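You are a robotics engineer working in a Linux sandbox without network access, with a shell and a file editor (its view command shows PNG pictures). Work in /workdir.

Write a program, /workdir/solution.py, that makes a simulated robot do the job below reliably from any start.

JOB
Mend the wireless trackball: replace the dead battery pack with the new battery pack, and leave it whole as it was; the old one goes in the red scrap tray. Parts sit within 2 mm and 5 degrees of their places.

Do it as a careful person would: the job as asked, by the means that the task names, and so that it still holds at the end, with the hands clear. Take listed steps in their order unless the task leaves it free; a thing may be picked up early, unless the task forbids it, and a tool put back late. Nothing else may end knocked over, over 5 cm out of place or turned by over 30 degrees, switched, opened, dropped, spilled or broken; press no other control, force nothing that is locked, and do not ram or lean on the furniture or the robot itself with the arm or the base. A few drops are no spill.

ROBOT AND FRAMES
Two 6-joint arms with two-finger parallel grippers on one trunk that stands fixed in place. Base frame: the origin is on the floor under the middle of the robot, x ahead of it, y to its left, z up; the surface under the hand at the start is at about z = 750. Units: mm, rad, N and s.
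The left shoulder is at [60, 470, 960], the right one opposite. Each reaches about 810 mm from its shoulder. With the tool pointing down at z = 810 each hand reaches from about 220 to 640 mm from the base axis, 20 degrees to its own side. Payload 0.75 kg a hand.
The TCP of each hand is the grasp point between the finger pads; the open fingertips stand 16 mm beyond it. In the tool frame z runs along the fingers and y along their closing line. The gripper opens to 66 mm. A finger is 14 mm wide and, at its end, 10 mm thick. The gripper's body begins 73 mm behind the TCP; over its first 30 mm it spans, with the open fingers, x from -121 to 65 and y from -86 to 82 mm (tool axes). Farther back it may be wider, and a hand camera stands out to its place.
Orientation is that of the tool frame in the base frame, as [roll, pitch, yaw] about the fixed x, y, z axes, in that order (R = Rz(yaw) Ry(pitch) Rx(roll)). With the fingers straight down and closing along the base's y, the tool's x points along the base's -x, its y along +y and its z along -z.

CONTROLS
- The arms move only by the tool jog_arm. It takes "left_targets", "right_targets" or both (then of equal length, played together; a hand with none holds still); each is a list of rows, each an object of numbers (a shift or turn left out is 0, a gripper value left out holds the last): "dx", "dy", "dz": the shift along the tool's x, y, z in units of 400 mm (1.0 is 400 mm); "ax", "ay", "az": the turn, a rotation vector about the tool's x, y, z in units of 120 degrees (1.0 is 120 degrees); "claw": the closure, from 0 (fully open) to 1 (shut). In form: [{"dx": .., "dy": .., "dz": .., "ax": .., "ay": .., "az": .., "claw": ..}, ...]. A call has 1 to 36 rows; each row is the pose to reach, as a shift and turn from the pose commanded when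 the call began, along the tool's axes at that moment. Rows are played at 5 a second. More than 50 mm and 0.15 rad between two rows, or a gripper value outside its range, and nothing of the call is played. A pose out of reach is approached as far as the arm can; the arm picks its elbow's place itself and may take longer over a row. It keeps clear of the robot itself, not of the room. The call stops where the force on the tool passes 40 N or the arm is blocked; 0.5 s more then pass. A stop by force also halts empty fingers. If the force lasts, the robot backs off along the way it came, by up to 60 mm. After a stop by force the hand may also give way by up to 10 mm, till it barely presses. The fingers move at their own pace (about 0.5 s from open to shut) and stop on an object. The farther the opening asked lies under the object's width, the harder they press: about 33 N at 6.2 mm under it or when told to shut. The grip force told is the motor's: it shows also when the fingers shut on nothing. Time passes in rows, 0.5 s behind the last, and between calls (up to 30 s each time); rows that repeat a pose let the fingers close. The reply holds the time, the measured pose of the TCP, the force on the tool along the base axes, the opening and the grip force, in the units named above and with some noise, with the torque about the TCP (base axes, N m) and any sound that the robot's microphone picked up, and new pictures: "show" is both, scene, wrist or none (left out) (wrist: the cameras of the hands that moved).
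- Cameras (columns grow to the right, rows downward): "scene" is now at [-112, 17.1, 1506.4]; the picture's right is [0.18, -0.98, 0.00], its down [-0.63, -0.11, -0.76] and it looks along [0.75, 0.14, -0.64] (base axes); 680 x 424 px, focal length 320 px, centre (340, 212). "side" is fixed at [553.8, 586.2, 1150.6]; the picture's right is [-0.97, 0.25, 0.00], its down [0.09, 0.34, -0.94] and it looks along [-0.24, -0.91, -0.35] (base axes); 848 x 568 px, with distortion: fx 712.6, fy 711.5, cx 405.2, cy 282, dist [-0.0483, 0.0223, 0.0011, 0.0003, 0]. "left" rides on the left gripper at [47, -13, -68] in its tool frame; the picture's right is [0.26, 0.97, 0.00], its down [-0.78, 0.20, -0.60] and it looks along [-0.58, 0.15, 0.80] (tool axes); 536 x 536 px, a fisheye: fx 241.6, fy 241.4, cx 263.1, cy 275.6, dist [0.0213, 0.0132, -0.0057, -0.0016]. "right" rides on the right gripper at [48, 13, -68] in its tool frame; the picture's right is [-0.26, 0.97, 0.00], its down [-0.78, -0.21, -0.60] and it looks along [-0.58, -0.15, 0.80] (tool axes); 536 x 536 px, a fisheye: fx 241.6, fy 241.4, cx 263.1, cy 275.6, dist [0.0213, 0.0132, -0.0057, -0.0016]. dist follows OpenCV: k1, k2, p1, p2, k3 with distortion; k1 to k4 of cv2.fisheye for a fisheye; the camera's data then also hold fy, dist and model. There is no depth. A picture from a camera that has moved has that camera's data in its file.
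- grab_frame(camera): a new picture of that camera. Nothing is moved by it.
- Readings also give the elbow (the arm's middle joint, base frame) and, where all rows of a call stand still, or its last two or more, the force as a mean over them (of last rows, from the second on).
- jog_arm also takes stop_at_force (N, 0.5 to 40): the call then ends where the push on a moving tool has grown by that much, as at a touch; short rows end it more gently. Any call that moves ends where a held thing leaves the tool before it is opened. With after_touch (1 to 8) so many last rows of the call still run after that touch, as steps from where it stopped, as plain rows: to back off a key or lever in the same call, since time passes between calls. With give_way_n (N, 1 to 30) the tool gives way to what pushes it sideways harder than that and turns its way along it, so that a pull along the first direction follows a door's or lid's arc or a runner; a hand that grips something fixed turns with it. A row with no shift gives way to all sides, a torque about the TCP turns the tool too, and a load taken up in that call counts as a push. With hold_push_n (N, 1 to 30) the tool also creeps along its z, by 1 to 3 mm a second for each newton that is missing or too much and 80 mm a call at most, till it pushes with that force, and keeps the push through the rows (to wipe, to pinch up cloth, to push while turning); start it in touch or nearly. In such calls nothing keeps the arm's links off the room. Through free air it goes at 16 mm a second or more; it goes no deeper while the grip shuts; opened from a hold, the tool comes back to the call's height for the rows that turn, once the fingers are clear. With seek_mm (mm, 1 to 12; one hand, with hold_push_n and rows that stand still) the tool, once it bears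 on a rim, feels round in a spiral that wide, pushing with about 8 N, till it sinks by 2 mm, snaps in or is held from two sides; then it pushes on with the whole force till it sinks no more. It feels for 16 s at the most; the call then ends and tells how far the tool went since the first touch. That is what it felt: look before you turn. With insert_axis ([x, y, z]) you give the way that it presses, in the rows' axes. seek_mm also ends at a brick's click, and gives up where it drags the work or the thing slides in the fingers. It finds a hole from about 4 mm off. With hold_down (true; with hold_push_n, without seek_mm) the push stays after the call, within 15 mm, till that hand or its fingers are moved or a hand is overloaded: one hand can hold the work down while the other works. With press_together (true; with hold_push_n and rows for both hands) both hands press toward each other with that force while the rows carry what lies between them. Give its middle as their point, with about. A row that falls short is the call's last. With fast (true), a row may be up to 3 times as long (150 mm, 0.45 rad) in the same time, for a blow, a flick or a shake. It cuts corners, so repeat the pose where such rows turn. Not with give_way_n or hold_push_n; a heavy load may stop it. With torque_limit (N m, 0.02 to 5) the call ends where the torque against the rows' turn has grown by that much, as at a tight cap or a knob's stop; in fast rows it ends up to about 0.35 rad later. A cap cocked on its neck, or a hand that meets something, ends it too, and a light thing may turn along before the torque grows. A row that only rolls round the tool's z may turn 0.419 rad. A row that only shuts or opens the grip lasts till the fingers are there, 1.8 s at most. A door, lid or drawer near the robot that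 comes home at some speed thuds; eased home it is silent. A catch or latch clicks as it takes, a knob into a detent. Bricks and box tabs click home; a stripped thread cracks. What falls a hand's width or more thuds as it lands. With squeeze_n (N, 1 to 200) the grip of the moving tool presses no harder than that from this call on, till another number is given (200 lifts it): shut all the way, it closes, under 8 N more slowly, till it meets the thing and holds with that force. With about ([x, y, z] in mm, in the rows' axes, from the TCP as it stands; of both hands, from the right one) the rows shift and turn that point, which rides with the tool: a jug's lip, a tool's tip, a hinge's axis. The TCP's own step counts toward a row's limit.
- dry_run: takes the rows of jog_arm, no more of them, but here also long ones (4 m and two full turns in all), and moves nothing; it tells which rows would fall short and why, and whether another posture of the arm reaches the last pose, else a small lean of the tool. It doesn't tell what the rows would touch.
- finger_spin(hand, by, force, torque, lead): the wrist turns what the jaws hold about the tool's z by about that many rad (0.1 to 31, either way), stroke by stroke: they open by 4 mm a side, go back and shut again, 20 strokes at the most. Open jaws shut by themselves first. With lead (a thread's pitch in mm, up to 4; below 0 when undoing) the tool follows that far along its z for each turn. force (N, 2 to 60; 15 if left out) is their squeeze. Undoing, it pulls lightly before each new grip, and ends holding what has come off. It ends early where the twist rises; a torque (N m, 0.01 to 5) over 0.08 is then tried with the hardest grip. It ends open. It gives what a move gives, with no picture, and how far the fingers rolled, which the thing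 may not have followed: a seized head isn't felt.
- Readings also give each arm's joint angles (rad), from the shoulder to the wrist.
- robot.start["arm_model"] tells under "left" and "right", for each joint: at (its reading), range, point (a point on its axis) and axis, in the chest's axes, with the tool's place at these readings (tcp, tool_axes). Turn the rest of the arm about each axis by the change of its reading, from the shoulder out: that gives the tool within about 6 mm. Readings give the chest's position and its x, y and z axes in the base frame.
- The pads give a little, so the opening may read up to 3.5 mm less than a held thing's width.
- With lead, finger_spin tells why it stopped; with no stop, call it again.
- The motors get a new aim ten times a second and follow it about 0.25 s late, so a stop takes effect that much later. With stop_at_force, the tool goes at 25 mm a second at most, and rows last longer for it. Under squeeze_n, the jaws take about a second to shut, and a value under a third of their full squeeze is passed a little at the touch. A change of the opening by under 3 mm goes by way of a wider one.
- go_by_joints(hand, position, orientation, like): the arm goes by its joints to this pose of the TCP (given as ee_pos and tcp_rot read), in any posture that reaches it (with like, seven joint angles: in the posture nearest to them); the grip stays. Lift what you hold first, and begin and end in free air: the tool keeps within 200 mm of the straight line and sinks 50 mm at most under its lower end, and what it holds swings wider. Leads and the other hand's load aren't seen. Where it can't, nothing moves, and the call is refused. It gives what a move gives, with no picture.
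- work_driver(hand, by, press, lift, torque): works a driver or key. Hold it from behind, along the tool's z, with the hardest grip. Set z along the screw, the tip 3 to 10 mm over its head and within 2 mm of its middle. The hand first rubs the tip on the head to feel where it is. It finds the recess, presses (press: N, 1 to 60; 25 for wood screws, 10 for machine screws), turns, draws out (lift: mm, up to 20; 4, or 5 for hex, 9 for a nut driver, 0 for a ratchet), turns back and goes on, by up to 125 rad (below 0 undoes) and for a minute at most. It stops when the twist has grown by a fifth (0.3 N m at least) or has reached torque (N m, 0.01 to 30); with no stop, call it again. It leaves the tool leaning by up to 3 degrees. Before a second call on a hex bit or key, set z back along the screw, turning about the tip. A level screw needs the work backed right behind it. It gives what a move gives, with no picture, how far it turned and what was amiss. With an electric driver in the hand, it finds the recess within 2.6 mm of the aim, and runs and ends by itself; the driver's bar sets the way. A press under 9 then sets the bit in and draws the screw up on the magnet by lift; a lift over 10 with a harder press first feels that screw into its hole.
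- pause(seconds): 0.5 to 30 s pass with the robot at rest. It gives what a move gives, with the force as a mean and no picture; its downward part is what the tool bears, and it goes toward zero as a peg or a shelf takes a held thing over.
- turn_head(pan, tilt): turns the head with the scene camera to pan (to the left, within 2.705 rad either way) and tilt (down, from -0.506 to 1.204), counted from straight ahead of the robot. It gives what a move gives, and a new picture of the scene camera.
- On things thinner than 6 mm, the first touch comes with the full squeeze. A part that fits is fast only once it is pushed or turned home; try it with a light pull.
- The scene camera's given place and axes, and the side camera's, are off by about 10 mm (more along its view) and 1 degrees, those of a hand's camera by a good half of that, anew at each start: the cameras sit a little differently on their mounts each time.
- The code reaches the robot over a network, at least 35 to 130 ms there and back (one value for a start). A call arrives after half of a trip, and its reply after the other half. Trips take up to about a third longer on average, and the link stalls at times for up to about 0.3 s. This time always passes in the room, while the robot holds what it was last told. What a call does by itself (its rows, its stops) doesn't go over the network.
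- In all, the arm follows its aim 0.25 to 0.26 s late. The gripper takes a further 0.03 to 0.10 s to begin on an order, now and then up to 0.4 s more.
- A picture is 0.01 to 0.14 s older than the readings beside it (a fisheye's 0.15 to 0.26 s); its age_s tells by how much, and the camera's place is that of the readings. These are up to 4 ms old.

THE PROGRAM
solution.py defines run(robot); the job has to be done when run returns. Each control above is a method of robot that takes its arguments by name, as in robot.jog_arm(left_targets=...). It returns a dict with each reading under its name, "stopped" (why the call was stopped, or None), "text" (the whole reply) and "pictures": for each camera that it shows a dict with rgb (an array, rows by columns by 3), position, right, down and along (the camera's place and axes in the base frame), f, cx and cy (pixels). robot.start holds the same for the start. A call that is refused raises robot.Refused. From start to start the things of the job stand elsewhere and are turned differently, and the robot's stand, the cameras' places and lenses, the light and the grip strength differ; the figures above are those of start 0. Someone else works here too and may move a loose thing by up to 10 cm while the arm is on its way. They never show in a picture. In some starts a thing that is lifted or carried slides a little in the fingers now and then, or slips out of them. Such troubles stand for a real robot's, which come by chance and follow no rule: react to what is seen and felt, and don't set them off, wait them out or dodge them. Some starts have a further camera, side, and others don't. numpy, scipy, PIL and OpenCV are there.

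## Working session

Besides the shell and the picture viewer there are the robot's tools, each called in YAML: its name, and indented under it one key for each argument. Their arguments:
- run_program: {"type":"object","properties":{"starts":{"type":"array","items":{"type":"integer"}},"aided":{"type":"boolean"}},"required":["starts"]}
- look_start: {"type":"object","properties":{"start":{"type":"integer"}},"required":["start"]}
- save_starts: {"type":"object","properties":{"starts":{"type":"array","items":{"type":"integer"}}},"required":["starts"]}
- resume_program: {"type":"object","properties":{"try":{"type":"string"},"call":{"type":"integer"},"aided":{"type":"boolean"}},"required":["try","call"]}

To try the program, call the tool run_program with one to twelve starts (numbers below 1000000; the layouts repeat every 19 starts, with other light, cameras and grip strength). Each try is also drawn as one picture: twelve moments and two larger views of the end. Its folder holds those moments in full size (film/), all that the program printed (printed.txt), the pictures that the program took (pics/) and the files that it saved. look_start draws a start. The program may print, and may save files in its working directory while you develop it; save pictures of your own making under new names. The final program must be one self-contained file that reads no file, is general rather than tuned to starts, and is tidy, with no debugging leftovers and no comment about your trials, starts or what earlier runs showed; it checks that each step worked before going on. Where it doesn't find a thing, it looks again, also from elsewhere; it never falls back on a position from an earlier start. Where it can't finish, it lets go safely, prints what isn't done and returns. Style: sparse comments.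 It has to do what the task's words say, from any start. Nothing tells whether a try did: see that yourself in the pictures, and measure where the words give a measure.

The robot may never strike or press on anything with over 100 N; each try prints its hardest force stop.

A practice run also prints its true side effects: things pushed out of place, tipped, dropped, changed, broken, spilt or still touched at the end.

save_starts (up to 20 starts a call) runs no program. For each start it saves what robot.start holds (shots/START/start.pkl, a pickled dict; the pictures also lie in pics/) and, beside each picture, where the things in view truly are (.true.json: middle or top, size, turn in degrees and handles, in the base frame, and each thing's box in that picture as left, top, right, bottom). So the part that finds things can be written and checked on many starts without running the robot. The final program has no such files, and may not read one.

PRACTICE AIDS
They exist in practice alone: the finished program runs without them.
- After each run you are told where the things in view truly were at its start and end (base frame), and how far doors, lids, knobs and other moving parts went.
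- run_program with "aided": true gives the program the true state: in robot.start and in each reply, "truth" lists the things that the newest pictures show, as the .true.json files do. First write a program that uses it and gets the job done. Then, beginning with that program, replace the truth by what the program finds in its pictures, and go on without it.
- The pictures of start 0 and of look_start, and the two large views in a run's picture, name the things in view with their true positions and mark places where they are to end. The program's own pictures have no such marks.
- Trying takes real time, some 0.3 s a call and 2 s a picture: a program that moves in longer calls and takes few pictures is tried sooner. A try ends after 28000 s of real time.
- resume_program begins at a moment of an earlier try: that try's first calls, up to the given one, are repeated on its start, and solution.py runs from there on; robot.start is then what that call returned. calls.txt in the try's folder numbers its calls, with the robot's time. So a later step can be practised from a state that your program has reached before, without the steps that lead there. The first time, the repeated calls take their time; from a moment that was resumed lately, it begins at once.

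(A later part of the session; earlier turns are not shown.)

```bash
cd /workdir; cat src/e_things.py; sed -n 1,330p src/f_job.py
```

```text
# ---------------------------------------------------------------- things and free room

CELLS = np.moveaxis(np.mgrid[120:800:5, -500:500:5, DESK_Z:DESK_Z + 1][..., 0], 0, -1)
GRIPPER = np.array([(x, y, -90) for x in (-20, 20) for y in (-80, -40, 40, 80)]
                   + [(60, 0, -88), (-90, 0, -125), (-125, 0, -125), (0, 0, -170), (0, 0, -210)])
LEANS = -30, 50


class Thing:
    """widths: the grip's reading across x and y; tip: where the fingertips go; tumbles: other ways to lie (degrees)."""

    def __init__(self, name, grids, widths=(), tip=(0, 0, 0), seat=None, tumbles=()):
        self.name, self.grids, self.widths, self.tip, self.seat = name, grids, widths, np.array(tip), seat
        self.mesh, self.blank = Mesh(*grids), Mesh(*[(grid, HIDDEN) for grid, _ in grids])
        turns = [frame(R=rot(np.radians(turn))) for turn in [(0, 0, 0), *tumbles]]
        self.rests = [raised(T, -self.lowest(T) - DESK_Z) for T in turns]
        self.pose, self.fallen, self.perched = None, False, False

    def lowest(self, pose):
        return apply(pose, self.mesh.points)[:, 2].min() - DESK_Z

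    def width(self, grasp):
        return self.widths[abs(grasp[:len(self.widths), 1]).argmax()]

    def grasp(self, azimuth, lean):
        """The hand's pose in the upright thing's frame, closing across its width."""
        return hand_pose(self.tip + UP * 3 * abs(np.sin(np.radians(lean))), azimuth, lean) @ inv(TIP)

    def grasps(self, forward=30, azimuths=(90, 270)):
        return [self.grasp(azimuth, lean if azimuth == 90 else -lean)
                for azimuth in azimuths for lean in range(-30, forward + 1, 5)]

    def grasps_as_it_lies(self, pose):
        """Grasps across every pair of sides that stands near upright."""
        tip = apply(pose, self.tip) if len(self.widths) == 1 else pose[:3, 3] - UP * 1.5
        lines = [sign * line for line in pose[:3, :len(self.widths)].T for sign in (1, -1) if abs(line[2]) < .72]
        hands = [(line, hand_pose(0, np.degrees(np.arctan2(line[0], -line[1])), lean))
                 for line in lines for lean in range(-30, 31, 15)]
        return [inv(pose) @ frame(tip, between(hand[:3, 1], line) @ hand[:3, :3]) @ inv(TIP) for line, hand in hands]

    def landing(self, grasp):
        """The most upright rest that a hand with this grasp can set the thing down in, and the pose to let go at."""
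        options = []
        for rest in self.rests:
            up = rest[2, :3] @ grasp[:3, :3]
            lean = np.degrees(np.arctan2(-up[0], -up[2]))
            short = lean - np.clip(lean, *LEANS)
            if abs(up[1]) < .5:
                release = frame(rest[:3, 3], (rest @ grasp)[:3, :3] @ rot((0, np.radians(short), 0)) @ grasp[:3, :3].T)
                options.append((rest[2, 2] - (abs(short) > 18) * abs(short) / 5, rest, release))
        return max(options, key=lambda option: option[0])[1:]


def is_red(tints):
    return (tints[..., 1] > .4) & (tints[..., 2] < -.17)


def arrow_is_ahead(pic, pose):
    """Whether a pack's arrow lies where the pose has it, and not at the other end."""
    patch = disc(2, 1) + [0, 8.4, 7]
    ahead, behind = (np.median(pic.sample(pic.pixels(apply(pose, patch * [1, s, 1])))) for s in (1, -1))
    return ahead < behind


class Chart:
    """Where the desk is bare, and where something tall may stand."""

    def __init__(self, pictures, body, cover):
        votes = views = 0
        low = norm((CELLS - cover[:3, 3])[..., :2], axis=2) < 70
        for pic in pictures:
            tints = pic.sample(pic.pixels(CELLS), against_desk(pic, body[:3, 3]))
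            seen = (tints[..., 3] > .5) & (norm(CELLS - pic.place[:3, 3], axis=2) < 560)
            shade = np.maximum(-tints[..., :1], 0)
            desk = (abs(tints[..., :3] + [.18, 0, 0]) < [.53, .11, .04] + shade * [0, .35, .05]).all(2) & seen
            patches = ndimage.label(ndimage.binary_opening(desk, np.ones((3, 3))))[0]
            votes = votes + ((patches > 0) & (np.bincount(patches.ravel())[patches] > 400))
            views, low = views + seen, low | (is_red(tints) & seen)
        beside = self.beside(body)
        bare = (votes > views * np.where(beside < 50, 0, .4)) | (beside < np.where(views == 0, 25, 8))
        patches = ndimage.label(ndimage.binary_opening(bare, np.ones((4, 4))))[0]
        bare = patches == patches.flat[beside.argmin()]
        tall = ndimage.binary_opening(np.maximum.accumulate(bare) & ~bare & ~low, np.ones((9, 9)))
        self.to_things, self.to_tall = (5 * ndimage.distance_transform_edt(free) for free in (bare, ~tall))

    @staticmethod
    def beside(body):
        """Each cell's distance from the trackball."""
        local = abs(apply(inv(body), CELLS))
        return np.hypot(np.maximum(local[..., 0] - 10, 0), np.maximum(local[..., 1] - 42, 0)) - 19

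    @staticmethod
    def at(grid, points):
        return ndimage.map_coordinates(grid, ((points - CELLS[0, 0])[:, :2] / 5).T, order=1)

    def room(self, thing, pose, body=None):
        """The least gap round the thing and the fingers beside it."""
        fingers = thing.tip + np.outer([-1, 1], [thing.widths[0] / 2 + 10, 0, 0])
        points = apply(pose, np.vstack([thing.mesh.points[::7], fingers]))
        gap = self.at(self.to_things, points).min()
        return gap if body is None else min(gap, self.at(body, points).min())

    def track(self, thing, goal):
        """The least gap and the corner poses of the freest way to slide the thing to the goal."""
        here, ways = thing.pose, []
        shift, turn = goal[:2, 3] - here[:2, 3], heading(goal @ inv(here))

        def stage(shifted, turned):
            return planar(*here[:2, 3] + shifted * shift, heading(here) + turned * turn)

        for corner in np.array([(.5, .5), (1, 0), (0, 1), (.6, .1), (.4, .9)]):
            shares = np.vstack([np.linspace(0, corner, 8)[1:], np.linspace(corner, 1, 8)])
            ways.append((min(self.room(thing, stage(*share)) for share in shares), [stage(*corner), goal]))
        return max(ways, key=lambda way: min(way[0], 25))

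    def crowding(self, hand):
        points = apply(hand, GRIPPER)
        return np.clip(1 - self.at(self.to_tall, points[points[:, 2] < DESK_Z + 250]) / 50, 0, 1).sum() / 2


# ---------------------------------------------------------------- the job

HOLD = hand_pose((0, 10, 35.5), 90, 55) @ frame((-7.6, 0, -16))
HIGH, LOW, OVER_BALL, OVER_TRAY = 250, 130, 54, 28
TRAY_FLOOR = 4


class Job:
    def __init__(self, robot):
        self.robot = robot
        self.arms = [Arm(robot, side) for side in ("right", "left")]
        self.arms[0].other, self.arms[1].other = self.arms[::-1]
        self.body = Thing("trackball", body_grids(), [56], (0, 6, 4.5))
        self.cover = Thing("cover", cover_grids(), [56.4], (0, 9, -6), COVER_SEAT, [(-90, 0, 0), (180, 0, 0)])
        tumbles = [(180, 0, 0), (90, 0, 0), (-90, 0, 0), (0, 90, 0), (0, -90, 0)]
        self.dead = Thing("dead pack", pack_grids(SLATE, IVORY), [23.2, 33.2], (0, 0, -.5), PACK_SEAT, tumbles)
        self.new = Thing("new pack", pack_grids(GREEN, MINT), [23.2, 33.2], (0, 0, -2.5), PACK_SEAT, tumbles)
        self.tray = Thing("scrap tray", tray_grids())
        self.worker = self.witness = self.chart = self.station = self.origin = None
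        self.press = 14
        self.dress(self.dead, self.cover)
        self.all_fast()

    def dress(self, *parts):
        """Notes which parts sit on the trackball; only the uppermost one shows."""
        self.fitted = list(parts)
        self.body.mesh = Mesh(*self.body.grids, *(placed(parts[-1].grids, parts[-1].seat) if parts else ()))

    def all_fast(self):
        self.arms[0].clicks, self.arms[1].clicks = len(self.fitted), 0

    @property
    def fast(self):
        """How many parts are clicked in, going by the snaps and pops heard."""
        return sum(arm.clicks for arm in self.arms)

    def holder_of(self, thing):
        return next((arm for arm in self.arms if arm.held is thing), None)

    def rise(self, arm, height):
        missing = DESK_Z + height - arm.pose[2, 3]
        if missing > 5:
            arm.move(arm.eased(raised(arm.pose, missing)), step=15)

    def retire(self, arm):
        if norm(arm.pose[:3, 3] - arm.home[:3, 3]) > 60:
            self.rise(arm, LOW)
            arm.move(arm.home, step=35, opening=None if arm.held else WIDEST)

    def hover(self, arm, spot, height):
        """Goes to where the spot can be seen, and takes a picture."""
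        self.retire(arm.other)
        self.rise(arm, LOW - 40)
        if self.chart and self.chart.crowding(arm.lookout(spot, height)) > .3:
            height = max(height, LOW + 45)
        arm.move(arm.lookout(spot, height), step=35, opening=None if arm.held else WIDEST)
        return arm.look()

    # ------------------------------------------------------------ finding

    def plausible(self, pose):
        near = min(norm(pose[:2, 3] - arm.pivots[1, :2]) for arm in self.arms) < 700
        return near and (self.chart is None or self.chart.at(self.chart.to_tall, pose[None, :3, 3])[0] > 8)

    def guesses(self, pic, thing, centre, radius):
        """Poses near the centre that look like the thing, the best first."""
        rests = thing.rests if thing.fallen else thing.rests[:1]
        found = sorted((entry for rest in rests for entry in search(pic, thing.mesh, rest, centre, radius)),
                       key=lambda entry: -entry[0])
        return [pose for score, pose in found if score > max(.25, found[0][0] - .3) and self.plausible(pose)][:6]

    def mark_surroundings(self, arm, pic, part, centre):
        """Adds to the picture's scene what a fallen part may lie on."""
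        for thing in (self.body, self.tray):
            if part.fallen and norm(thing.pose[:2, 3] - centre[:2]) < 200 and self.sight(arm, thing, pic, radius=50):
                pic.scene.append((thing.mesh, inv(pic.place) @ thing.pose))

    def sight(self, arm, thing, pic, centre=None, radius=130):
        """Measures the thing in the picture: where it is expected, or else wherever it is near the centre."""
        tries = [] if thing.pose is None else [arm.gauge(pic, thing.mesh, thing.pose, 5, thing.perched)]
        if centre is None:
            centre, tries = thing.pose[:3, 3], [tries[0]._replace(share=tries[0].share + .15)]
        if not tries or tries[0].share < .9:
            for pose in self.guesses(pic, thing, centre, radius):
                tries.append(arm.gauge(pic, thing.mesh, pose, 8))
                if thing.fallen:
                    for tilt in np.vstack([np.eye(3)[:2], -np.eye(3)[:2], np.zeros(3)]):
                        perch = frame(pose[:3, 3] + 8 * UP, rot(.4 * tilt) @ pose[:3, :3])
                        found = arm.gauge(pic, thing.mesh, perch, 8, True)
                        tries.append(found._replace(share=found.share - .1))
                elif thing.pose is not None:
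                    tries.append(arm.gauge(pic, thing.mesh, frame(pose[:3, 3], thing.pose[:3, :3]), 8))
        best = max(tries, key=lambda found: found.share, default=None)
        if best is None or best.share < .57:
            return False
        _, thing.pose, thing.perched, arm.bias, arm.unsure = best
        pic.place = arm.pose @ inv(arm.mount)
        if thing in (self.new, self.dead) and thing.pose[2, 2] > .7 and not arrow_is_ahead(pic, thing.pose):
            thing.pose = thing.pose @ planar(0, 0, np.pi, 0)
        return True

    def follow(self, arm, thing):
        """Measures the thing again on the way to it."""
        expected, pic = thing.pose, arm.look()
        self.mark_surroundings(arm, pic, thing, expected[:3, 3])
        if not self.sight(arm, thing, pic, radius=45) or norm(rotvec(thing.pose @ inv(expected))) > .5:
            raise Trouble(f"the {thing.name} is not where it was")
        return pic

    def spots(self, thing):
        """Where to look, and how far round: its last place, what the head's camera shows, then all of the desk."""
        if thing.pose is not None:
            for shift in [(0, 0), (0, 90), (0, -90)][:3 if thing.fallen else 1]:
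                yield thing.pose[:2, 3] + shift, 150
        pic = Picture(self.robot.turn_head(pan=0, tilt=1.0)["pictures"]["scene"])
        for pose in self.guesses(pic, thing, np.array([380.0, 0]), 330)[:3]:
            yield pose[:2, 3], 80
        for y in (0, -200, 200):
            for x in (330, 480):
                yield np.array([x, y]), 220

    def locate(self, thing, arm=None):
        """Looks for the thing from high up, place after place, and makes sure from nearer; gives the arm that saw it."""
        for spot, radius in self.spots(thing):
            looker = arm or min(self.arms, key=lambda a: norm(spot - a.pivots[1, :2]))
            pic = self.hover(looker, spot, HIGH)
            self.mark_surroundings(looker, pic, thing, spot)
            if thing.seat is None:
                places = [thing.pose] if self.sight(looker, thing, pic, spot, radius) else []
            else:
                places = self.guesses(pic, thing, spot, radius)
            while places:
                place = places[0][:3, 3]
                pic = self.hover(looker, place, LOW)
                self.mark_surroundings(looker, pic, thing, place)
                if self.sight(looker, thing, pic, place, 50):
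                    return looker
                places = [pose for pose in places if norm(pose[:3, 3] - place) > 40]
        raise Trouble(f"the {thing.name} is not to be seen")

    def survey(self, arm):
        pictures = []
        for shift, height in (((0, 0), LOW), ((-20, 130), HIGH), ((90, 0), HIGH), ((-20, -130), HIGH)):
            pic = self.hover(arm, self.body.pose[:2, 3] + shift, height)
            pic.scene.append((self.body.blank, inv(pic.place) @ self.body.pose))
            pictures.append(pic)
        self.chart = Chart(pictures, self.body.pose, (self.body if self.cover in self.fitted else self.cover).pose)

    def is_seated(self, part):
        miss = untwist(inv(self.body.pose @ part.seat) @ part.pose)
        return norm(miss[:2]) < 3.5 and abs(miss[2]) < 5 and norm(miss[3:]) < .25

    def check_seat(self, arm, part):
        """Makes sure that the part just let go of shows in its seat."""
        pic = self.follow(arm, self.body)
        bare = Mesh(*self.body.grids), inv(pic.place) @ self.body.pose
        seen, _, share = fit(pic, part.mesh, bare[1] @ part.seat, doubt(3, 3, 3, .05, .05, .08), [*pic.scene, bare])
        part.pose = pic.place @ seen
        if share < .45 or not self.is_seated(part):
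            self.dress(*self.fitted[:-1])
            part.fallen = True
            raise Trouble(f"the {part.name} does not sit right")

    def in_tray(self, pic):
        """Whether something as large as a pack hides the tray's red."""
        floor = np.moveaxis(np.mgrid[-36:37, -36:37, 10:11][..., 0], 0, -1)
        tints = pic.sample(pic.pixels(apply(self.tray.pose, floor)), against_desk(pic, self.tray.pose[:3, 3]))
        return ndimage.binary_erosion(~is_red(tints) & (tints[..., 3] > .5), np.ones((12, 12))).any()

    # ------------------------------------------------------------ planning

    def obstruction(self, thing, grasp):
        """How deep the open fingers would run into the trackball or the tray."""
        eye = inv(thing.pose @ grasp @ frame((0, 0, -200)))
        half = thing.width(grasp) / 2
        tips = np.array([(x, side * (half + out), 216) for x in (-2.4, 7.6) for side in (1, -1) for out in (1, 10)])
        scene = [(other.mesh, eye @ other.pose) for other in (self.body, self.tray)]
        return max((norm(tips, axis=1) - cast(scene, unit(tips))[1]).max(), 0)

    def choose(self, thing, grasps, goal=None, extra=lambda grasp: 0):
        """The easiest arm and grasp that serve both where the thing is and at the goal, or None."""
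        options, goal = [], thing.pose if goal is None else goal
        for arm in self.arms:
            for grasp in grasps:
                hands = thing.pose @ grasp, goal @ grasp
                strains = np.array([arm.strain(hand) for hand in hands])
                long_way = abs(arm.roll(hands[1]) - arm.roll(hands[0]) - heading(goal @ inv(thing.pose))) > np.pi
                if strains.max() < 1 and not (long_way and thing is self.body):
                    cost = (strains ** 2).sum() + 8 * (1 + hands[0][2, 2]) + sum(map(self.chart.crowding, hands))
                    options.append((cost + norm(untwist(inv(arm.pose) @ hands[0]) / np.repeat([1500, 15], 3))
                                    + extra(grasp), arm, grasp))
        return min(options, key=lambda option: option[0])[1:] if options else None

    def fitting_grasps(self, part):
        """The cover is held with the camera toward the ball, since it would else hide the trackball."""
        return part.grasps(10, (90,) if part is self.cover else (90, 270))

    def suits_seat(self, arm):
        """Whether the held part can go into its seat as it lies in the fingers."""
        part, grasp = arm.held, arm.grasp
        _, along, height = (grasp @ TIP)[:3, 3] - part.tip
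        return (abs(grasp[0, 1]) > .95 and grasp[2, 2] < -.75 and grasp[1, 2] > -.33 and -3.2 < height < 6.5
                and abs(along) < 10 and (part is not self.cover or grasp[1, 0] > 0)
                and arm.strain(self.body.pose @ part.seat @ grasp) < 1.15)

    def next_grips(self, arm, rest):
        """The arms and grasps that could go on with the held part once it lies as in rest."""
        part = arm.held
        if part is self.dead:
            return [(arm.other, grasp) for grasp in part.grasps_as_it_lies(rest)[2::5]]
        if rest[2, 2] < .5:
            grasps = [grasp for grasp in part.grasps_as_it_lies(rest) if part.landing(grasp)[0][2, 2] > rest[2, 2] + .5]
            return [(taker, grasp) for taker in self.arms for grasp in grasps]
        return [(taker, grasp) for taker in self.arms for grasp in self.fitting_grasps(part)[::2]
                if taker.strain(self.body.pose @ part.seat @ grasp) < .9]

    def free_place(self, arm, rest, release):
        """Where on bare desk near the trackball, out of the holding hand's way, the held part is best put."""
        part, body, chart, options = arm.held, self.body.pose, self.chart, []
        beside, now = Chart.beside(body), heading(arm.pose @ arm.in_hand @ inv(release))
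        for shift in disc(240, 15):
            for turn in np.arange(-4, 4) * np.pi / 4:
                place = planar(*body[:2, 3] + shift[:2], now + turn)
                room = chart.room(part, place @ rest, beside)
                strain = arm.strain(place @ release @ arm.grasp) if room > 5 else 1
                if strain < .9:
                    x, y, _ = apply(inv(body), place[:3, 3])
                    cost = 30 / min(room, 35) + strain ** 2 + norm(shift) / 300 + abs(turn) / 5
                    cost += chart.crowding(place @ release @ arm.grasp) + 2 * (y > 0 and abs(x) < 80)
                    options.append((cost, place))
        if not options:
            raise Trouble(f"there is no room for the {part.name}")
        grips, best = self.next_grips(arm, rest), (np.inf, None)
        for cost, place in sorted(options, key=lambda option: option[0]):
            if cost < best[0]:
                hands = [(taker, place @ rest @ grasp) for taker, grasp in grips]
                later = min((taker.strain(hand) + chart.crowding(hand) for taker, hand in hands), default=0)
                best = min(best, (cost + later ** 2 + 5 * (later > .8), place), key=lambda option: option[0])
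        return best[1]

    def can_slide(self, goal):
        return self.chart.track(self.body, goal)[0] > 6 and self.choose(self.body, self.body.grasps(), goal)

    def plan_station(self):
        """Who works, and where the trackball must lie so that the other hand can hold its front."""
        here, grasp, options = self.body.pose, COVER_SEAT @ self.cover.grasp(90, -10), []
        for worker in self.arms:
            far = 3 * (norm(self.tray.pose[:2, 3] - worker.pivots[1, :2]) > 650)
            yaws = np.pi * (worker.outward > 0) + np.radians([0, -15, 15])
            for place in [here] + [planar(*here[:2, 3] + shift[:2], yaw) for shift in disc(220, 20) for yaw in yaws]:
                strains = np.array([worker.strain(place @ grasp), worker.other.strain(place @ HOLD)])
                askew = abs(wrap(heading(place) - yaws[0]))
                if strains.max() < (1 if place is here else .85) and askew < .45:
                    room = self.chart.room(self.body, place)
                    cost = (strains ** 2).sum() + 15 / np.clip(room, 8, 30) + far + askew
                    cost += self.chart.crowding(place @ grasp) + self.chart.crowding(place @ HOLD)
                    if place is here:
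                        options.append((cost - 5 * (worker is self.worker), worker, place))
                    elif room > 8:
                        options.append((cost + 1.5 + norm(place[:2, 3] - here[:2, 3]) / 300, worker, place))
        for _, worker, place in sorted(options, key=lambda option: option[0]):
            if place is here or self.can_slide(place):
                return worker, place
        raise Trouble("there is no room to work on the trackball")

    # ------------------------------------------------------------ handling

    def close_in(self, arm, thing, grasp, opening):
        """Brings the fingers down to the grasp, measuring on the way."""
        self.retire(arm.other)
        arm.move(arm.eased(raised(thing.pose @ grasp, 100)), step=30)
        self.follow(arm, thing)
        for height, step in ((45, 15), (16, 8)):
            arm.move(raised(thing.pose @ grasp, height), step, opening=opening)
            self.follow(arm, thing)
        for _ in range(2):
            if norm((arm.pose - thing.pose @ grasp)[:2, 3]) > 3:
                arm.move(raised(thing.pose @ grasp, 16), 4)
                self.follow(arm, thing)
        arm.move(raised(thing.pose @ grasp, 4), 4)
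        for _ in range(2):
            arm.move(thing.pose @ grasp, 2, push=0)
            if abs((arm.pose - thing.pose @ grasp)[2, 3]) < 1.5:
                break

    def seize(self, arm, thing, grasp):
        arm.grip(0, 12 if thing is self.body else 25)
        if abs(arm.opening - thing.width(grasp)) > 3:
            thing.fallen = thing.seat is not None and thing not in self.fitted
            raise Trouble(f"the fingers did not shut on the {thing.name}")
        arm.held, arm.in_hand = thing, inv(arm.pose) @ thing.pose
        arm.in_hand[1, 3] = 0

    def take_hold(self, thing, seer, arm, grasp):
        if arm is not seer:
            expected = thing.pose
            self.locate(thing, arm)
            if norm(rotvec(thing.pose @ inv(expected))) > .5:
                raise Trouble(f"the {thing.name} is not as it was")
        self.close_in(arm, thing, grasp, thing.width(grasp) + 14)
        self.seize(arm, thing, grasp)

    def feel(self, arm, pic=None, behind=None):
        """Checks that the thing is still held, and measures how it lies in the fingers."""
        thing = arm.held
        if abs(arm.opening - thing.width(arm.grasp)) > 5:
            raise Trouble(f"the {thing.name} slipped in the fingers")
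        pic = pic or arm.look()
        others = pic.scene[:1] + ([(behind.mesh, inv(pic.place) @ behind.pose)] if behind else [])
        axes = np.kron(np.eye(2), arm.in_hand[:3, :3])
        spread = axes.T @ doubt(3, 1, 3, .02, .08, .02) @ axes
        seen, _, share = fit(pic, thing.mesh, arm.mount @ arm.in_hand, spread, others)
        for slid in ((0, 0, 7), (6, 0, 4), (-6, 0, 4), (0, 0, -5)) * int(share < .7):
            again = fit(pic, thing.mesh, arm.mount @ frame(slid) @ arm.in_hand, spread * 2, others)
            seen, _, share = again if again[2] > share + .05 else (seen, None, share)
        if share > .4:
            arm.in_hand = inv(arm.mount) @ seen
        thing.pose = arm.pose @ arm.in_hand

    def carry(self, arm, hand, height, step=20):
        """Takes the held thing to the hand's pose, but with its bottom at that height over the desk."""
        hand = arm.eased(hand)
        arm.move(raised(hand, height - arm.held.lowest(hand @ arm.in_hand)), step, push=0 if height < 6 else None)

    def let_go(self, arm):
        arm.held = None
        arm.grip(max(arm.opening + 10, 32))
        self.rise(arm, 75)

    def lower_and_let_go(self, arm):
```

```bash
cd /workdir; sed -n 331,622p src/f_job.py; cat src/z_debug.py; cat ev.sh lg.sh looks.py lib.py
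```

```text
        """Goes straight down until the held thing rests on something."""
        goal = arm.pose
        while arm.pose[2, 3] - goal[2, 3] < 7 and apply(goal @ TIP, (0, 0, 0))[2] > DESK_Z + 4:
            goal = raised(goal, -7)
            arm.move(arm.eased(goal), 4, push=0)
        self.let_go(arm)

    def slide(self, goal, seer):
        """Slides the trackball over the desk, which keeps bearing it."""
        body, start = self.body, self.body.pose
        corners = self.chart.track(body, goal)[1]
        arm, grasp = self.choose(body, body.grasps(), goal)
        self.take_hold(body, seer, arm, grasp)
        change = body.pose @ inv(start)
        if norm(body.pose[:3, 3] - start[:3, 3]) > 40 or abs(heading(change)) > .2:
            raise Trouble("the trackball has been moved")
        for corner in corners:
            arm.move(change @ corner @ arm.grasp, 10, push=0)
        body.pose = planar(*(arm.pose @ arm.in_hand)[:2, 3], heading(arm.pose @ arm.in_hand))
        self.let_go(arm)
        self.follow(arm, body)

    def set_up(self):
        arm = self.locate(self.body, self.worker)
        self.survey(arm)
        if self.origin is None:
            self.origin, self.witness = self.body.pose, arm
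        self.worker, place = self.plan_station()
        if place is not self.body.pose:
            self.slide(place, arm)
        elif arm is self.worker:
            self.station = place

    def pull(self, part):
        """Pulls the part straight up while the other hand's fingertips hold the body down beside the ball."""
        worker, holder, body = self.worker, self.worker.other, self.body
        self.locate(body, holder)
        held_at = body.pose
        self.locate(body, worker)
        change = untwist(inv(self.station) @ body.pose)
        if norm(change[:3]) > 30 or norm(change[3:]) > .2 or norm(held_at[:3, 3] - body.pose[:3, 3]) > 60:
            self.station = None
            raise Trouble("the trackball has been moved")
        grasp = part.grasp(90, -10)
        self.close_in(worker, body, part.seat @ grasp, part.widths[0] + 9.5)
        part.pose, worked_at = body.pose @ part.seat, body.pose
        self.seize(worker, part, grasp)
        body.pose, gripped = held_at, worker.pose
        try:
            for shift, step in (((0, 60, 55), 35), ((0, 12, 22), 12)):
                holder.move(body.pose @ frame(shift) @ HOLD, step, opening=36)
                self.follow(holder, body)
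            holder.move(body.pose @ raised(HOLD, 7), 6)
            holder.move(body.pose @ HOLD, 3, push=self.press)
            worker.move(raised(gripped, 24), 3, push=0)
        finally:
            body.pose = worked_at
            if norm(holder.pose[:3, 3] - held_at[:3, 3]) < 200:
                holder.move(raised(holder.pose @ frame((0, 0, -35)), 40), 15)
            self.retire(holder)
        fitted = self.fitted
        self.dress(*fitted[:-1])
        if self.fast >= len(fitted) and worker.gauge(worker.look(), body.mesh, body.pose, 3).share < .6:
            self.dress(*fitted)
            self.press += 4
            raise Trouble(f"the {part.name} did not come off")
        self.all_fast()
        self.carry(worker, worker.pose, OVER_BALL, 10)
        self.feel(worker, self.follow(worker, body), body)

    def pick_up(self, part):
        """Finds a loose part and lifts it: held for its seat if that can be done, else so as to get it upright."""
        seer = self.locate(part)
        if part.fallen and (self.is_seated(part) or self.fast > len(self.fitted)):
            part.fallen = part.perched = False
            return self.dress(*self.fitted, part)
        choice = None
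        if part is not self.dead and part.pose[2, 2] > .99 and not part.perched:
            choice = self.choose(part, self.fitting_grasps(part), self.body.pose @ part.seat,
                                 lambda grasp: self.obstruction(part, grasp) * part.fallen)
        if choice is None:
            wish = 0 if part is self.dead else 6
            choice = self.choose(part, part.grasps_as_it_lies(part.pose),
                                 extra=lambda grasp: self.obstruction(part, grasp) - wish * part.landing(grasp)[0][2, 2])
            if choice is None:
                raise Trouble(f"no hand reaches the {part.name}")
            self.survey(choice[0])
            seer = None
        arm, grasp = choice
        self.take_hold(part, seer, arm, grasp)
        self.carry(arm, arm.pose, OVER_BALL, 10)
        self.feel(arm)

    def set_aside(self, arm):
        """Puts the held part down on the desk, as far upright as the hand can turn it."""
        part = arm.held
        rest, release = part.landing(arm.grasp)
        place = self.free_place(arm, rest, release)
        self.carry(arm, place @ release @ arm.grasp, OVER_BALL)
        self.feel(arm)
        self.carry(arm, place @ release @ arm.grasp, 8, 10)
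        self.feel(arm)
        self.carry(arm, place @ release @ arm.grasp, -.5, 3)
        self.let_go(arm)
        part.pose, part.perched, part.fallen = place @ rest, False, True
        self.follow(arm, part)
        part.fallen = part.perched or part.pose[2, 2] < .99

    def lay_in_tray(self, arm):
        def over_tray(turn):
            return planar(*self.tray.pose[:2, 3], now + turn) @ release @ arm.grasp

        release = self.dead.landing(arm.grasp)[1]
        now = heading(arm.pose @ arm.in_hand @ inv(release))
        turn = min(np.arange(-3, 3, .25), key=lambda turn: abs(turn) / 6 + arm.strain(arm.eased(over_tray(turn))))
        if arm.strain(arm.eased(over_tray(turn))) > 1:
            return self.set_aside(arm)
        self.carry(arm, over_tray(turn), OVER_BALL + 20)
        self.feel(arm)
        if not self.sight(arm, self.tray, arm.look()):
            self.locate(self.tray, arm)
        self.carry(arm, over_tray(turn), OVER_TRAY, 12)
        self.feel(arm, self.follow(arm, self.tray), self.tray)
        self.carry(arm, over_tray(turn), TRAY_FLOOR, 5)
        self.let_go(arm)
        self.dead.pose, self.dead.fallen = self.tray.pose, True

    def lower_into_seat(self, arm):
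        part, body = arm.held, self.body

        def hand(height, back=0.0):
            return body.pose @ frame((0, -back, height)) @ part.seat @ arm.grasp

        def approach(height, back, step):
            arm.move(hand(height, back), step)
            self.feel(arm, self.follow(arm, body), body)

        self.carry(arm, hand(0), OVER_BALL + 10)
        self.feel(arm)
        if not self.sight(arm, body, arm.look()):
            self.locate(body, arm)
        back = 5 * (part is self.cover)
        approach(40, back, 10)
        for _ in range(3):
            approach(18, back, 6)
            if not self.suits_seat(arm):
                break
            approach(7, back / 3, 4)
            for _ in range(2):
                if norm((arm.pose - hand(7, back / 8))[:2, 3]) > 1:
                    approach(7, back / 8, 1)
            arm.move(hand(0), 2, push=12)
            arm.relax()
            if self.fast <= len(self.fitted):
                self.feel(arm, self.follow(arm, body), body)
            if self.fast > len(self.fitted) or self.is_seated(part):
                self.let_go(arm)
                part.fallen = part.perched = False
                return self.dress(*self.fitted, part)
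        self.carry(arm, arm.pose, OVER_BALL, 10)
        self.survey_holding = True
        self.set_aside(arm)

    def press_home(self, part):
        """Presses on the part's top with the shut fingertips until it clicks."""
        top = part.mesh.points[abs(part.mesh.points[:, 1] - part.tip[1]) < 16, 2].max()
        grasps = [part.seat @ hand_pose((0, part.tip[1], top), azimuth, lean) @ inv(TIP)
                  for azimuth in (90, 270) for lean in range(-30, 31, 10)]
        choice = self.choose(self.body, grasps)
        if choice is None:
            raise Trouble(f"no hand reaches the {part.name}")
        arm, grasp = choice
        if arm.pose[2, 3] > DESK_Z + LOW + 20:
            self.locate(self.body, arm)
        self.check_seat(arm, part)
        self.close_in(arm, self.body, grasp, 4)
        for force in (18, 28):
            if self.fast < len(self.fitted):
                arm.move(self.body.pose @ grasp, 3, push=force)
        arm.move(raised(arm.pose, 45), 10)
        if self.fast < len(self.fitted):
            self.dress(*self.fitted[:-1])
            self.take_hold(part, arm, *self.choose(part, self.fitting_grasps(part)))
            raise Trouble(f"the {part.name} did not click in")

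    # ------------------------------------------------------------ steps: one action a call; True once nothing is left

    def begin(self):
        for arm in self.arms:
            arm.sync()
        for arm in self.arms:
            self.retire(arm)
        return bool(self.locate(self.tray))

    def remove(self, part):
        if self.station is None:
            self.set_up()
        else:
            self.pull(part)

    def take_off_cover(self):
        arm = self.holder_of(self.cover)
        if self.cover in self.fitted:
            self.remove(self.cover)
        elif arm:
            self.set_aside(arm)
        elif self.cover.fallen:
            self.pick_up(self.cover)
        else:
            return True

    def scrap_dead_pack(self):
        arm = self.holder_of(self.dead)
        if self.dead in self.fitted:
            self.remove(self.dead)
        elif arm:
            self.lay_in_tray(arm)
        elif self.in_tray(self.locate(self.tray).look()):
            return True
        else:
            self.pick_up(self.dead)

    def install(self, part):
        arm = self.holder_of(part)
        if part in self.fitted:
            if self.fast >= len(self.fitted):
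                self.all_fast()
                return True
            self.press_home(self.fitted[-1])
        elif arm is None:
            self.pick_up(part)
        elif self.suits_seat(arm):
            self.lower_into_seat(arm)
        else:
            self.set_aside(arm)

    def put_back(self):
        """Slides the trackball to where it was found, or as near as there is room."""
        self.locate(self.body, self.witness)
        change = untwist(inv(self.origin) @ self.body.pose)
        if norm(change[:3]) < 25 and norm(change[3:]) < .15:
            return True
        self.survey(self.witness)
        gain = norm(change[:3]) + 200 * norm(change[3:]) - 25
        places = [frame(shift) @ self.origin for shift in sorted(disc(min(gain, 100), 10), key=norm)]
        place = next((place for place in places if self.can_slide(place)), None)
        if place is None:
            return True
        self.slide(place, self.witness)

    def recover(self):
        """Takes stock of the hands: a part that is well held stays so; all else is let go of where it is borne."""
        for arm in self.arms:
            thing = arm.held
            if thing is self.body or thing in self.fitted:
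                if thing in self.fitted and thing.pose[2, 3] < (arm.pose @ arm.in_hand)[2, 3] - 3:
                    arm.move(thing.pose @ arm.grasp, 4, push=0)
                self.let_go(arm)
            elif thing and abs(arm.opening - thing.width(arm.grasp)) > 5:
                thing.pose, thing.fallen, thing.perched = arm.pose @ arm.in_hand, True, True
                if arm.opening > 8:
                    self.lower_and_let_go(arm)
                arm.held = None
            if arm.held is None and arm.pose[2, 3] < DESK_Z + 70:
                self.let_go(arm)

    def leave(self):
        """Puts down what is still held and takes the hands away."""
        for arm in self.arms:
            for action in (self.set_aside, self.lower_and_let_go, self.retire):
                if arm.held or action == self.retire:
                    self.attempt(lambda: action(arm), "leaving")

    def attempt(self, action, name):
        try:
            return action()
        except (Trouble, self.robot.Refused) as trouble:
            print(f"While {name}: {trouble}")
            if action != self.recover:
                self.attempt(self.recover, "recovering")


def run(robot):
    job = Job(robot)
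    steps = [(job.begin, "finding the scrap tray"), (job.take_off_cover, "taking off the cover"),
             (job.scrap_dead_pack, "scrapping the dead pack"), (lambda: job.install(job.new), "fitting the new pack"),
             (lambda: job.install(job.cover), "closing the cover"), (job.put_back, "putting the trackball back"),
             (lambda: job.install(job.cover), "checking the cover")]
    while steps and any(job.attempt(*steps[0]) for _ in range(18)):
        steps.pop(0)
    job.leave()
    print("Not done: " + ", ".join(name for _, name in steps) if steps else "Done.")


# ---------------------------------------------------------------- debug
import pickle as _pk, time as _tm
from PIL import Image as _Im
np.set_printoptions(precision=2,suppress=True,linewidth=200)
_log=open('log.txt','w');_st=dict(t=0,n=0,fit=None,calls=0,truth={})
def say(*a): print('%6.1f'%_st['t'],*a,file=_log,flush=True)
def deg(T): return np.degrees(rotvec(T))
def show(T): return '%s %s'%(T[:3,3].round(1),np.degrees(Rotation.from_matrix(T[:3,:3]).as_euler('xyz')).round(1))
def tw(x): return None if x is None else '%s %s'%(x[:3].round(1),np.degrees(x[3:]).round(1))
def _wrap(cls,name,after=None,before=None):
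    f=getattr(cls,name)
    def g(*a,**k):
        if before: before(*a,**k)
        r=f(*a,**k)
        if after: after(r,*a,**k)
        return r
    setattr(cls,name,g)
def _take(r,s,reply):
    _st['t']=reply['clock'];_st['reply']=reply
    ex=[(k,reply[k]) for k in reply if not k.startswith(('left','right','chest','head ','stopped')) and k not in ('clock','text','pictures','truth','arm_model')]
    if ex or reply.get('stopped'): say('   !!',ex,reply.get('stopped'),s.pose[:3,3].round(1),s.opening)
_wrap(Arm,'take',_take)
def _move(r,s,goal,*a,**k):
    F=np.array(_st['reply'].get(s.side+'_mean force',[0,0,0]))
    say('move',s.side[0],s.pose[:3,3].round(1),'err',(s.pose[:3,3]-goal[:3,3]).round(1),deg(s.pose@inv(goal)).round(1),'Fz',F[2].round(),'op',s.opening,'push %s'%k['push'] if k.get('push') is not None else '')
_wrap(Arm,'move',_move)
_wrap(Arm,'grip',lambda r,s,*a,**k:say('grip',s.side[0],a,s.opening,s.pose[:3,3].round(1)))
_wrap(Arm,'measure',lambda r,s,*a,**k:say('   measure',s.side[0],None if r is None else '%s %.1f'%(r[:2,3].round(1),np.degrees(heading(r))),'q %.2f'%_st['fit'][2],'#%d'%_st['n'],'bias',(s.bias*1000).round().astype(int)))
_wrap(Job,'feel',lambda r,s,arm,*a,**k:say('   feel',show(inv(arm.in_hand)@TIP),'q %.2f'%_st['fit'][2],'#%d'%_st['n']))
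_wrap(Job,'on_body',lambda r,s,*a,**k:say('   on_body',tw(r),'q %.2f'%_st['fit'][2],'#%d'%_st['n']))
_wrap(Job,'plan_station',lambda r,s:say('station',r[0].side,show(r[1]),r[1] is s.body.pose))
_wrap(Job,'free_place',lambda r,s,*a,**k:say('free place',show(r)))
_wrap(Job,'in_tray',lambda r,s,*a,**k:say('in tray',r))
for _n in 'begin set_up pull take_off_cover scrap_dead_pack install put_back recover leave locate pick put survey slide press_home'.split():
    _wrap(Job,_n,before=lambda s,*a,_n=_n,**k:say('==',_n,*[getattr(x,'name',None) or getattr(x,'side','') for x in a]))
def _chart(r,s,pics,body):
    im=np.dstack([255*(s.to_tall==0),np.clip(s.to_things*4,0,255),255*(Chart.beside(body)<0)]).astype(np.uint8)
    _Im.fromarray(im[::-1,::-1]).save('chart%03d.png'%_st['t'])
_wrap(Chart,'__init__',_chart)
_wrap(Trouble,'__init__',before=lambda s,*a:say('** TROUBLE',*a))
_search=search
def search(pic,mesh,rest,centre,radius,*a,**k):
    t=_tm.time();r=_search(pic,mesh,rest,centre,radius,*a,**k);say('   search',np.array(centre[:2]).round(),radius,['%.2f (%.0f,%.0f) %.0f'%(s,*T[:2,3],np.degrees(heading(T))) for s,T in r[:2]],'%.1fs'%(_tm.time()-t));return r
_fit=fit
def draw(pic,mesh,T,others,S=320):
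    P,n,c=outline(pic,mesh,T,others);u=pic.project(apply(T,P));U=pic.project(apply(T,mesh.points))
    m=(U.min(0)+U.max(0))/2;h=min((U.max(0)-U.min(0)).max()/2+25,300);k=S/2/h
    M=np.array([[k,0,-k*(m[0]-h)],[0,k,-k*(m[1]-h)]]);im=cv2.warpAffine(pic.rgb.astype(np.uint8),M,(S,S),flags=cv2.INTER_CUBIC)
    if len(u)>1:
        for a,e,g in zip(u,*match(pic,u,n,c,3)): cv2.circle(im,tuple(int(round(v*16)) for v in M@[*a,1]),12,(0,255,0) if g>.15 and abs(e)<1.2 else (255,0,255),-1,cv2.LINE_AA,4)
    return im
def fit(pic,mesh,prior,spread,others=(),*a,**k):
    r=_fit(pic,mesh,prior,spread,others,*a,**k);_st['n']+=1;_st['fit']=r
    im=draw(pic,mesh,r[0],others);cv2.putText(im,'%d t%.0f q%.2f'%(_st['n'],_st['t'],r[2]),(3,310),0,.5,(255,255,0),1)
    _Im.fromarray(im).save('fit%03d.jpg'%_st['n'],quality=88);return r
_cal=[]
def _foll(r,s,arm,thing):
    if thing is s.body and s.station is None and not _st.get('slid'): _cal.append((arm.side,arm.q.copy(),arm.bias.copy(),thing.pose.copy()));_pk.dump(_cal,open('cal.pkl','wb'))
_wrap(Job,'follow',_foll)
_wrap(Job,'seize',before=lambda *a:_st.update(slid=1))
_feel=Job.feel
def _f(s,arm,*a,**k):
    h=arm.in_hand;_feel(s,arm,*a,**k);d=untwist(inv(h)@arm.in_hand)
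    if norm(d[:3])>3.5 or norm(d[3:])>.1: say('   !! shifted in hand',arm.held.name,tw(d))
Job.feel=_f
_looks=[]
def _look(pic,s):
    _looks.append(dict(t=_st['t'],side=s.side,place=pic.place.copy(),mount=s.mount,opening=s.opening,q=s.q.copy(),bias=s.bias.copy(),held=s.held and s.held.name,in_hand=s.in_hand));_pk.dump(_looks,open('looks.pkl','wb'))
_wrap(Arm,'look',_look)
#!/bin/bash
# events of all starts of a run
for d in /workdir/runs/$1*; do echo "--- $(basename $d): $(grep '\*\*\|!!\|press_home\|on_body' $d/log.txt | sed "s/  */ /g; s/\[ /[/g; s/\[('heard', '\([a-z, ]*\)')\] None.*/\1/; s/!! //; s/ q .*//; s/; the commanded pose is now the measured one//" | cut -c1-${W:-120} | tr '\n' ';')"; done
#!/bin/bash
# lg.sh run [from] [to] : log between times
awk -v a=${2:-0} -v b=${3:-99999} '$1>=a && $1<=b' /workdir/runs/$1/log.txt | sed 's/  */ /g; s/\[ /[/g' | cut -c1-${W:-130}
from lib import *
from PIL import Image
def looks(run):
    d='/workdir/runs/%s/'%run;L=pickle.load(open(d+'looks.pkl','rb'))
    F=sorted((f for f in glob.glob(d+'pics/*.png') if f.endswith(('left.png','right.png'))),key=lambda f:int(f.split('/')[-1].split('_')[0]))
    for l,f in zip(L,F[len(F)-len(L):]): l['file']=f[:-4];assert f.endswith(l['side']+'.png')
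    return L
def load(l):
    j=json.load(open(l['file']+'.json'));j['rgb']=np.array(Image.open(l['file']+'.png').convert('RGB'))
    pic=Picture(j);pic.place=l['place'];pic.scene=[(finger_mesh(l['opening'],HIDDEN),l['mount'])];return pic
def arm_at(l,start):
    A=Arm(fake(start%19),l['side']);A.q,A.bias,A.mount=l['q'],l['bias'].copy(),l['mount'];A.unsure=doubt(.005,.006,.008,.012,.012,.012);return A
import pickle,glob,sys,time,json
exec(''.join(open(f).read() for f in sorted(glob.glob('/workdir/src/[a-y]_*.py'))))
np.set_printoptions(precision=2,suppress=True,linewidth=200)
def fake(i):
    class R: pass
    f=R();f.start=pickle.load(open('/workdir/shots/%d/start.pkl'%i,'rb'));return f
```

```bash
cd /workdir; cat ed.py; ls src_v1; sed -n '/def install/,/def put_back/p' src_v1/e_job.py; sed -n '/def press_home/,/^    def /p' src_v1/e_job.py; sed -n '/def let_go/,/^    def /p' src_v1/e_job.py; ls runs | tail -15; du -sh runs; df -h /workdir | tail -1
```

```text
def sub(f,a,b,n=1):
    s=open(f).read();assert s.count(a)>=1,(f,a);open(f,'w').write(s.replace(a,b) if n==0 else s.replace(a,b,n))
B,V,S,A,J,Z=['/workdir/src/%s.py'%n for n in('a_base','b_vision','c_shapes','d_arm','f_job','z_debug')];T='/workdir/src/e_things.py'
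a_base.py
b_vision.py
c_shapes.py
d_arm.py
e_job.py
z_debug.py
    def install(self, part):
        """Lines the part up over its seat and presses it home."""
        body = self.body
        arm = self.holder_of(part) or self.pick(part, body.pose @ part.seat, part.grasps(10)[:9 if part is self.cover else None], self.locate(part))

        def hand(height, back=0.0):
            return body.pose @ frame((0, -back, height)) @ part.seat @ inv(arm.in_hand)

        self.carry(arm, hand(0), OVER_BALL + 10)
        self.feel(arm)
        if not self.sight(arm, body):
            self.locate(body, arm)
        back = 5 * (part is self.cover)
        arm.move(hand(40, back), 10)
        self.feel(arm, self.follow(arm, body), body)
        for _ in range(3):
            for height, step in ((18, 6), (7, 4)):
                arm.move(hand(height, back if height > 10 else back / 3), step)
                self.feel(arm, self.follow(arm, body), body)
            for _ in range(2):
                if norm((arm.pose[:3, 3] - hand(7, back / 8)[:3, 3])[:2]) > 1:
                    arm.move(hand(7, back / 8), 1)
                    self.feel(arm, self.follow(arm, body), body)
            arm.heard = ""
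            arm.move(hand(0), 2, push=12)
            if "snap" in arm.heard:
                break
            arm.relax()
            self.feel(arm, self.follow(arm, body), body)
            miss = untwist(inv(body.pose @ part.seat) @ part.pose)
            if norm(miss[:2]) < 2 and miss[2] < 5:
                break
        else:
            raise Trouble(f"the {part.name} does not go into its seat")
        self.let_go(arm)
        self.dress(*self.fitted, part)
        if "snap" not in arm.heard:
            self.press_home(arm, part)
        miss = self.on_body(self.follow(arm, body), part)
        if miss is None or norm(miss[:3]) > 3 or norm(miss[3:]) > .1:
            raise Trouble(f"the {part.name} does not sit right")

    def press_home(self, arm, part):
        """Presses on the part's top with the shut fingertips."""
        top = part.mesh.points[abs(part.mesh.points[:, 1] - part.tip[1]) < 16, 2].max()
        azimuth = 90 if (self.body.pose[:3, 1] @ arm.pose[:3, 0]) > 0 else 270
        lean = np.degrees(np.arcsin((inv(self.body.pose) @ arm.pose)[1, 2])) * (-1 if azimuth == 90 else 1)
        hand = part.seat @ hand_pose((0, part.tip[1], top), azimuth, lean) @ inv(TIP)
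        for height in (25, 8):
            arm.move(self.body.pose @ raised(hand, height), 8, opening=4)
            self.follow(arm, self.body)
        arm.move(self.body.pose @ hand, 3, push=18)
        arm.move(self.body.pose @ raised(hand, 40), 10)
        arm.grip(WIDEST)
        if "snap" not in arm.heard:
            raise Trouble(f"the {part.name} did not click in")

    def fit_new_pack(self):
        if self.new not in self.fitted:
            self.install(self.new)

    def close_cover(self):
        if self.cover not in self.fitted:
            self.install(self.cover)

    def put_back(self):
    def press_home(self, arm, part):
        """Presses on the part's top with the shut fingertips."""
        top = part.mesh.points[abs(part.mesh.points[:, 1] - part.tip[1]) < 16, 2].max()
        azimuth = 90 if (self.body.pose[:3, 1] @ arm.pose[:3, 0]) > 0 else 270
        lean = np.degrees(np.arcsin((inv(self.body.pose) @ arm.pose)[1, 2])) * (-1 if azimuth == 90 else 1)
        hand = part.seat @ hand_pose((0, part.tip[1], top), azimuth, lean) @ inv(TIP)
        for height in (25, 8):
            arm.move(self.body.pose @ raised(hand, height), 8, opening=4)
            self.follow(arm, self.body)
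        arm.move(self.body.pose @ hand, 3, push=18)
        arm.move(self.body.pose @ raised(hand, 40), 10)
        arm.grip(WIDEST)
        if "snap" not in arm.heard:
            raise Trouble(f"the {part.name} did not click in")

    def fit_new_pack(self):
    def let_go(self, arm):
        thing, arm.held = arm.held, None
        arm.relax()
        arm.grip(thing.width + 10)
        self.rise(arm, 75)

    def take_hold(self, thing, goal, grasps, arm):
026_start11
026_start18
026_start5
027_start12
027_start13
027_start14
027_start15
027_start16
027_start17
027_start3
027_start4
027_start6
027_start7
027_start8
027_start9
860M	runs
/dev/vda        252G  3.0G   79G   4% /
```

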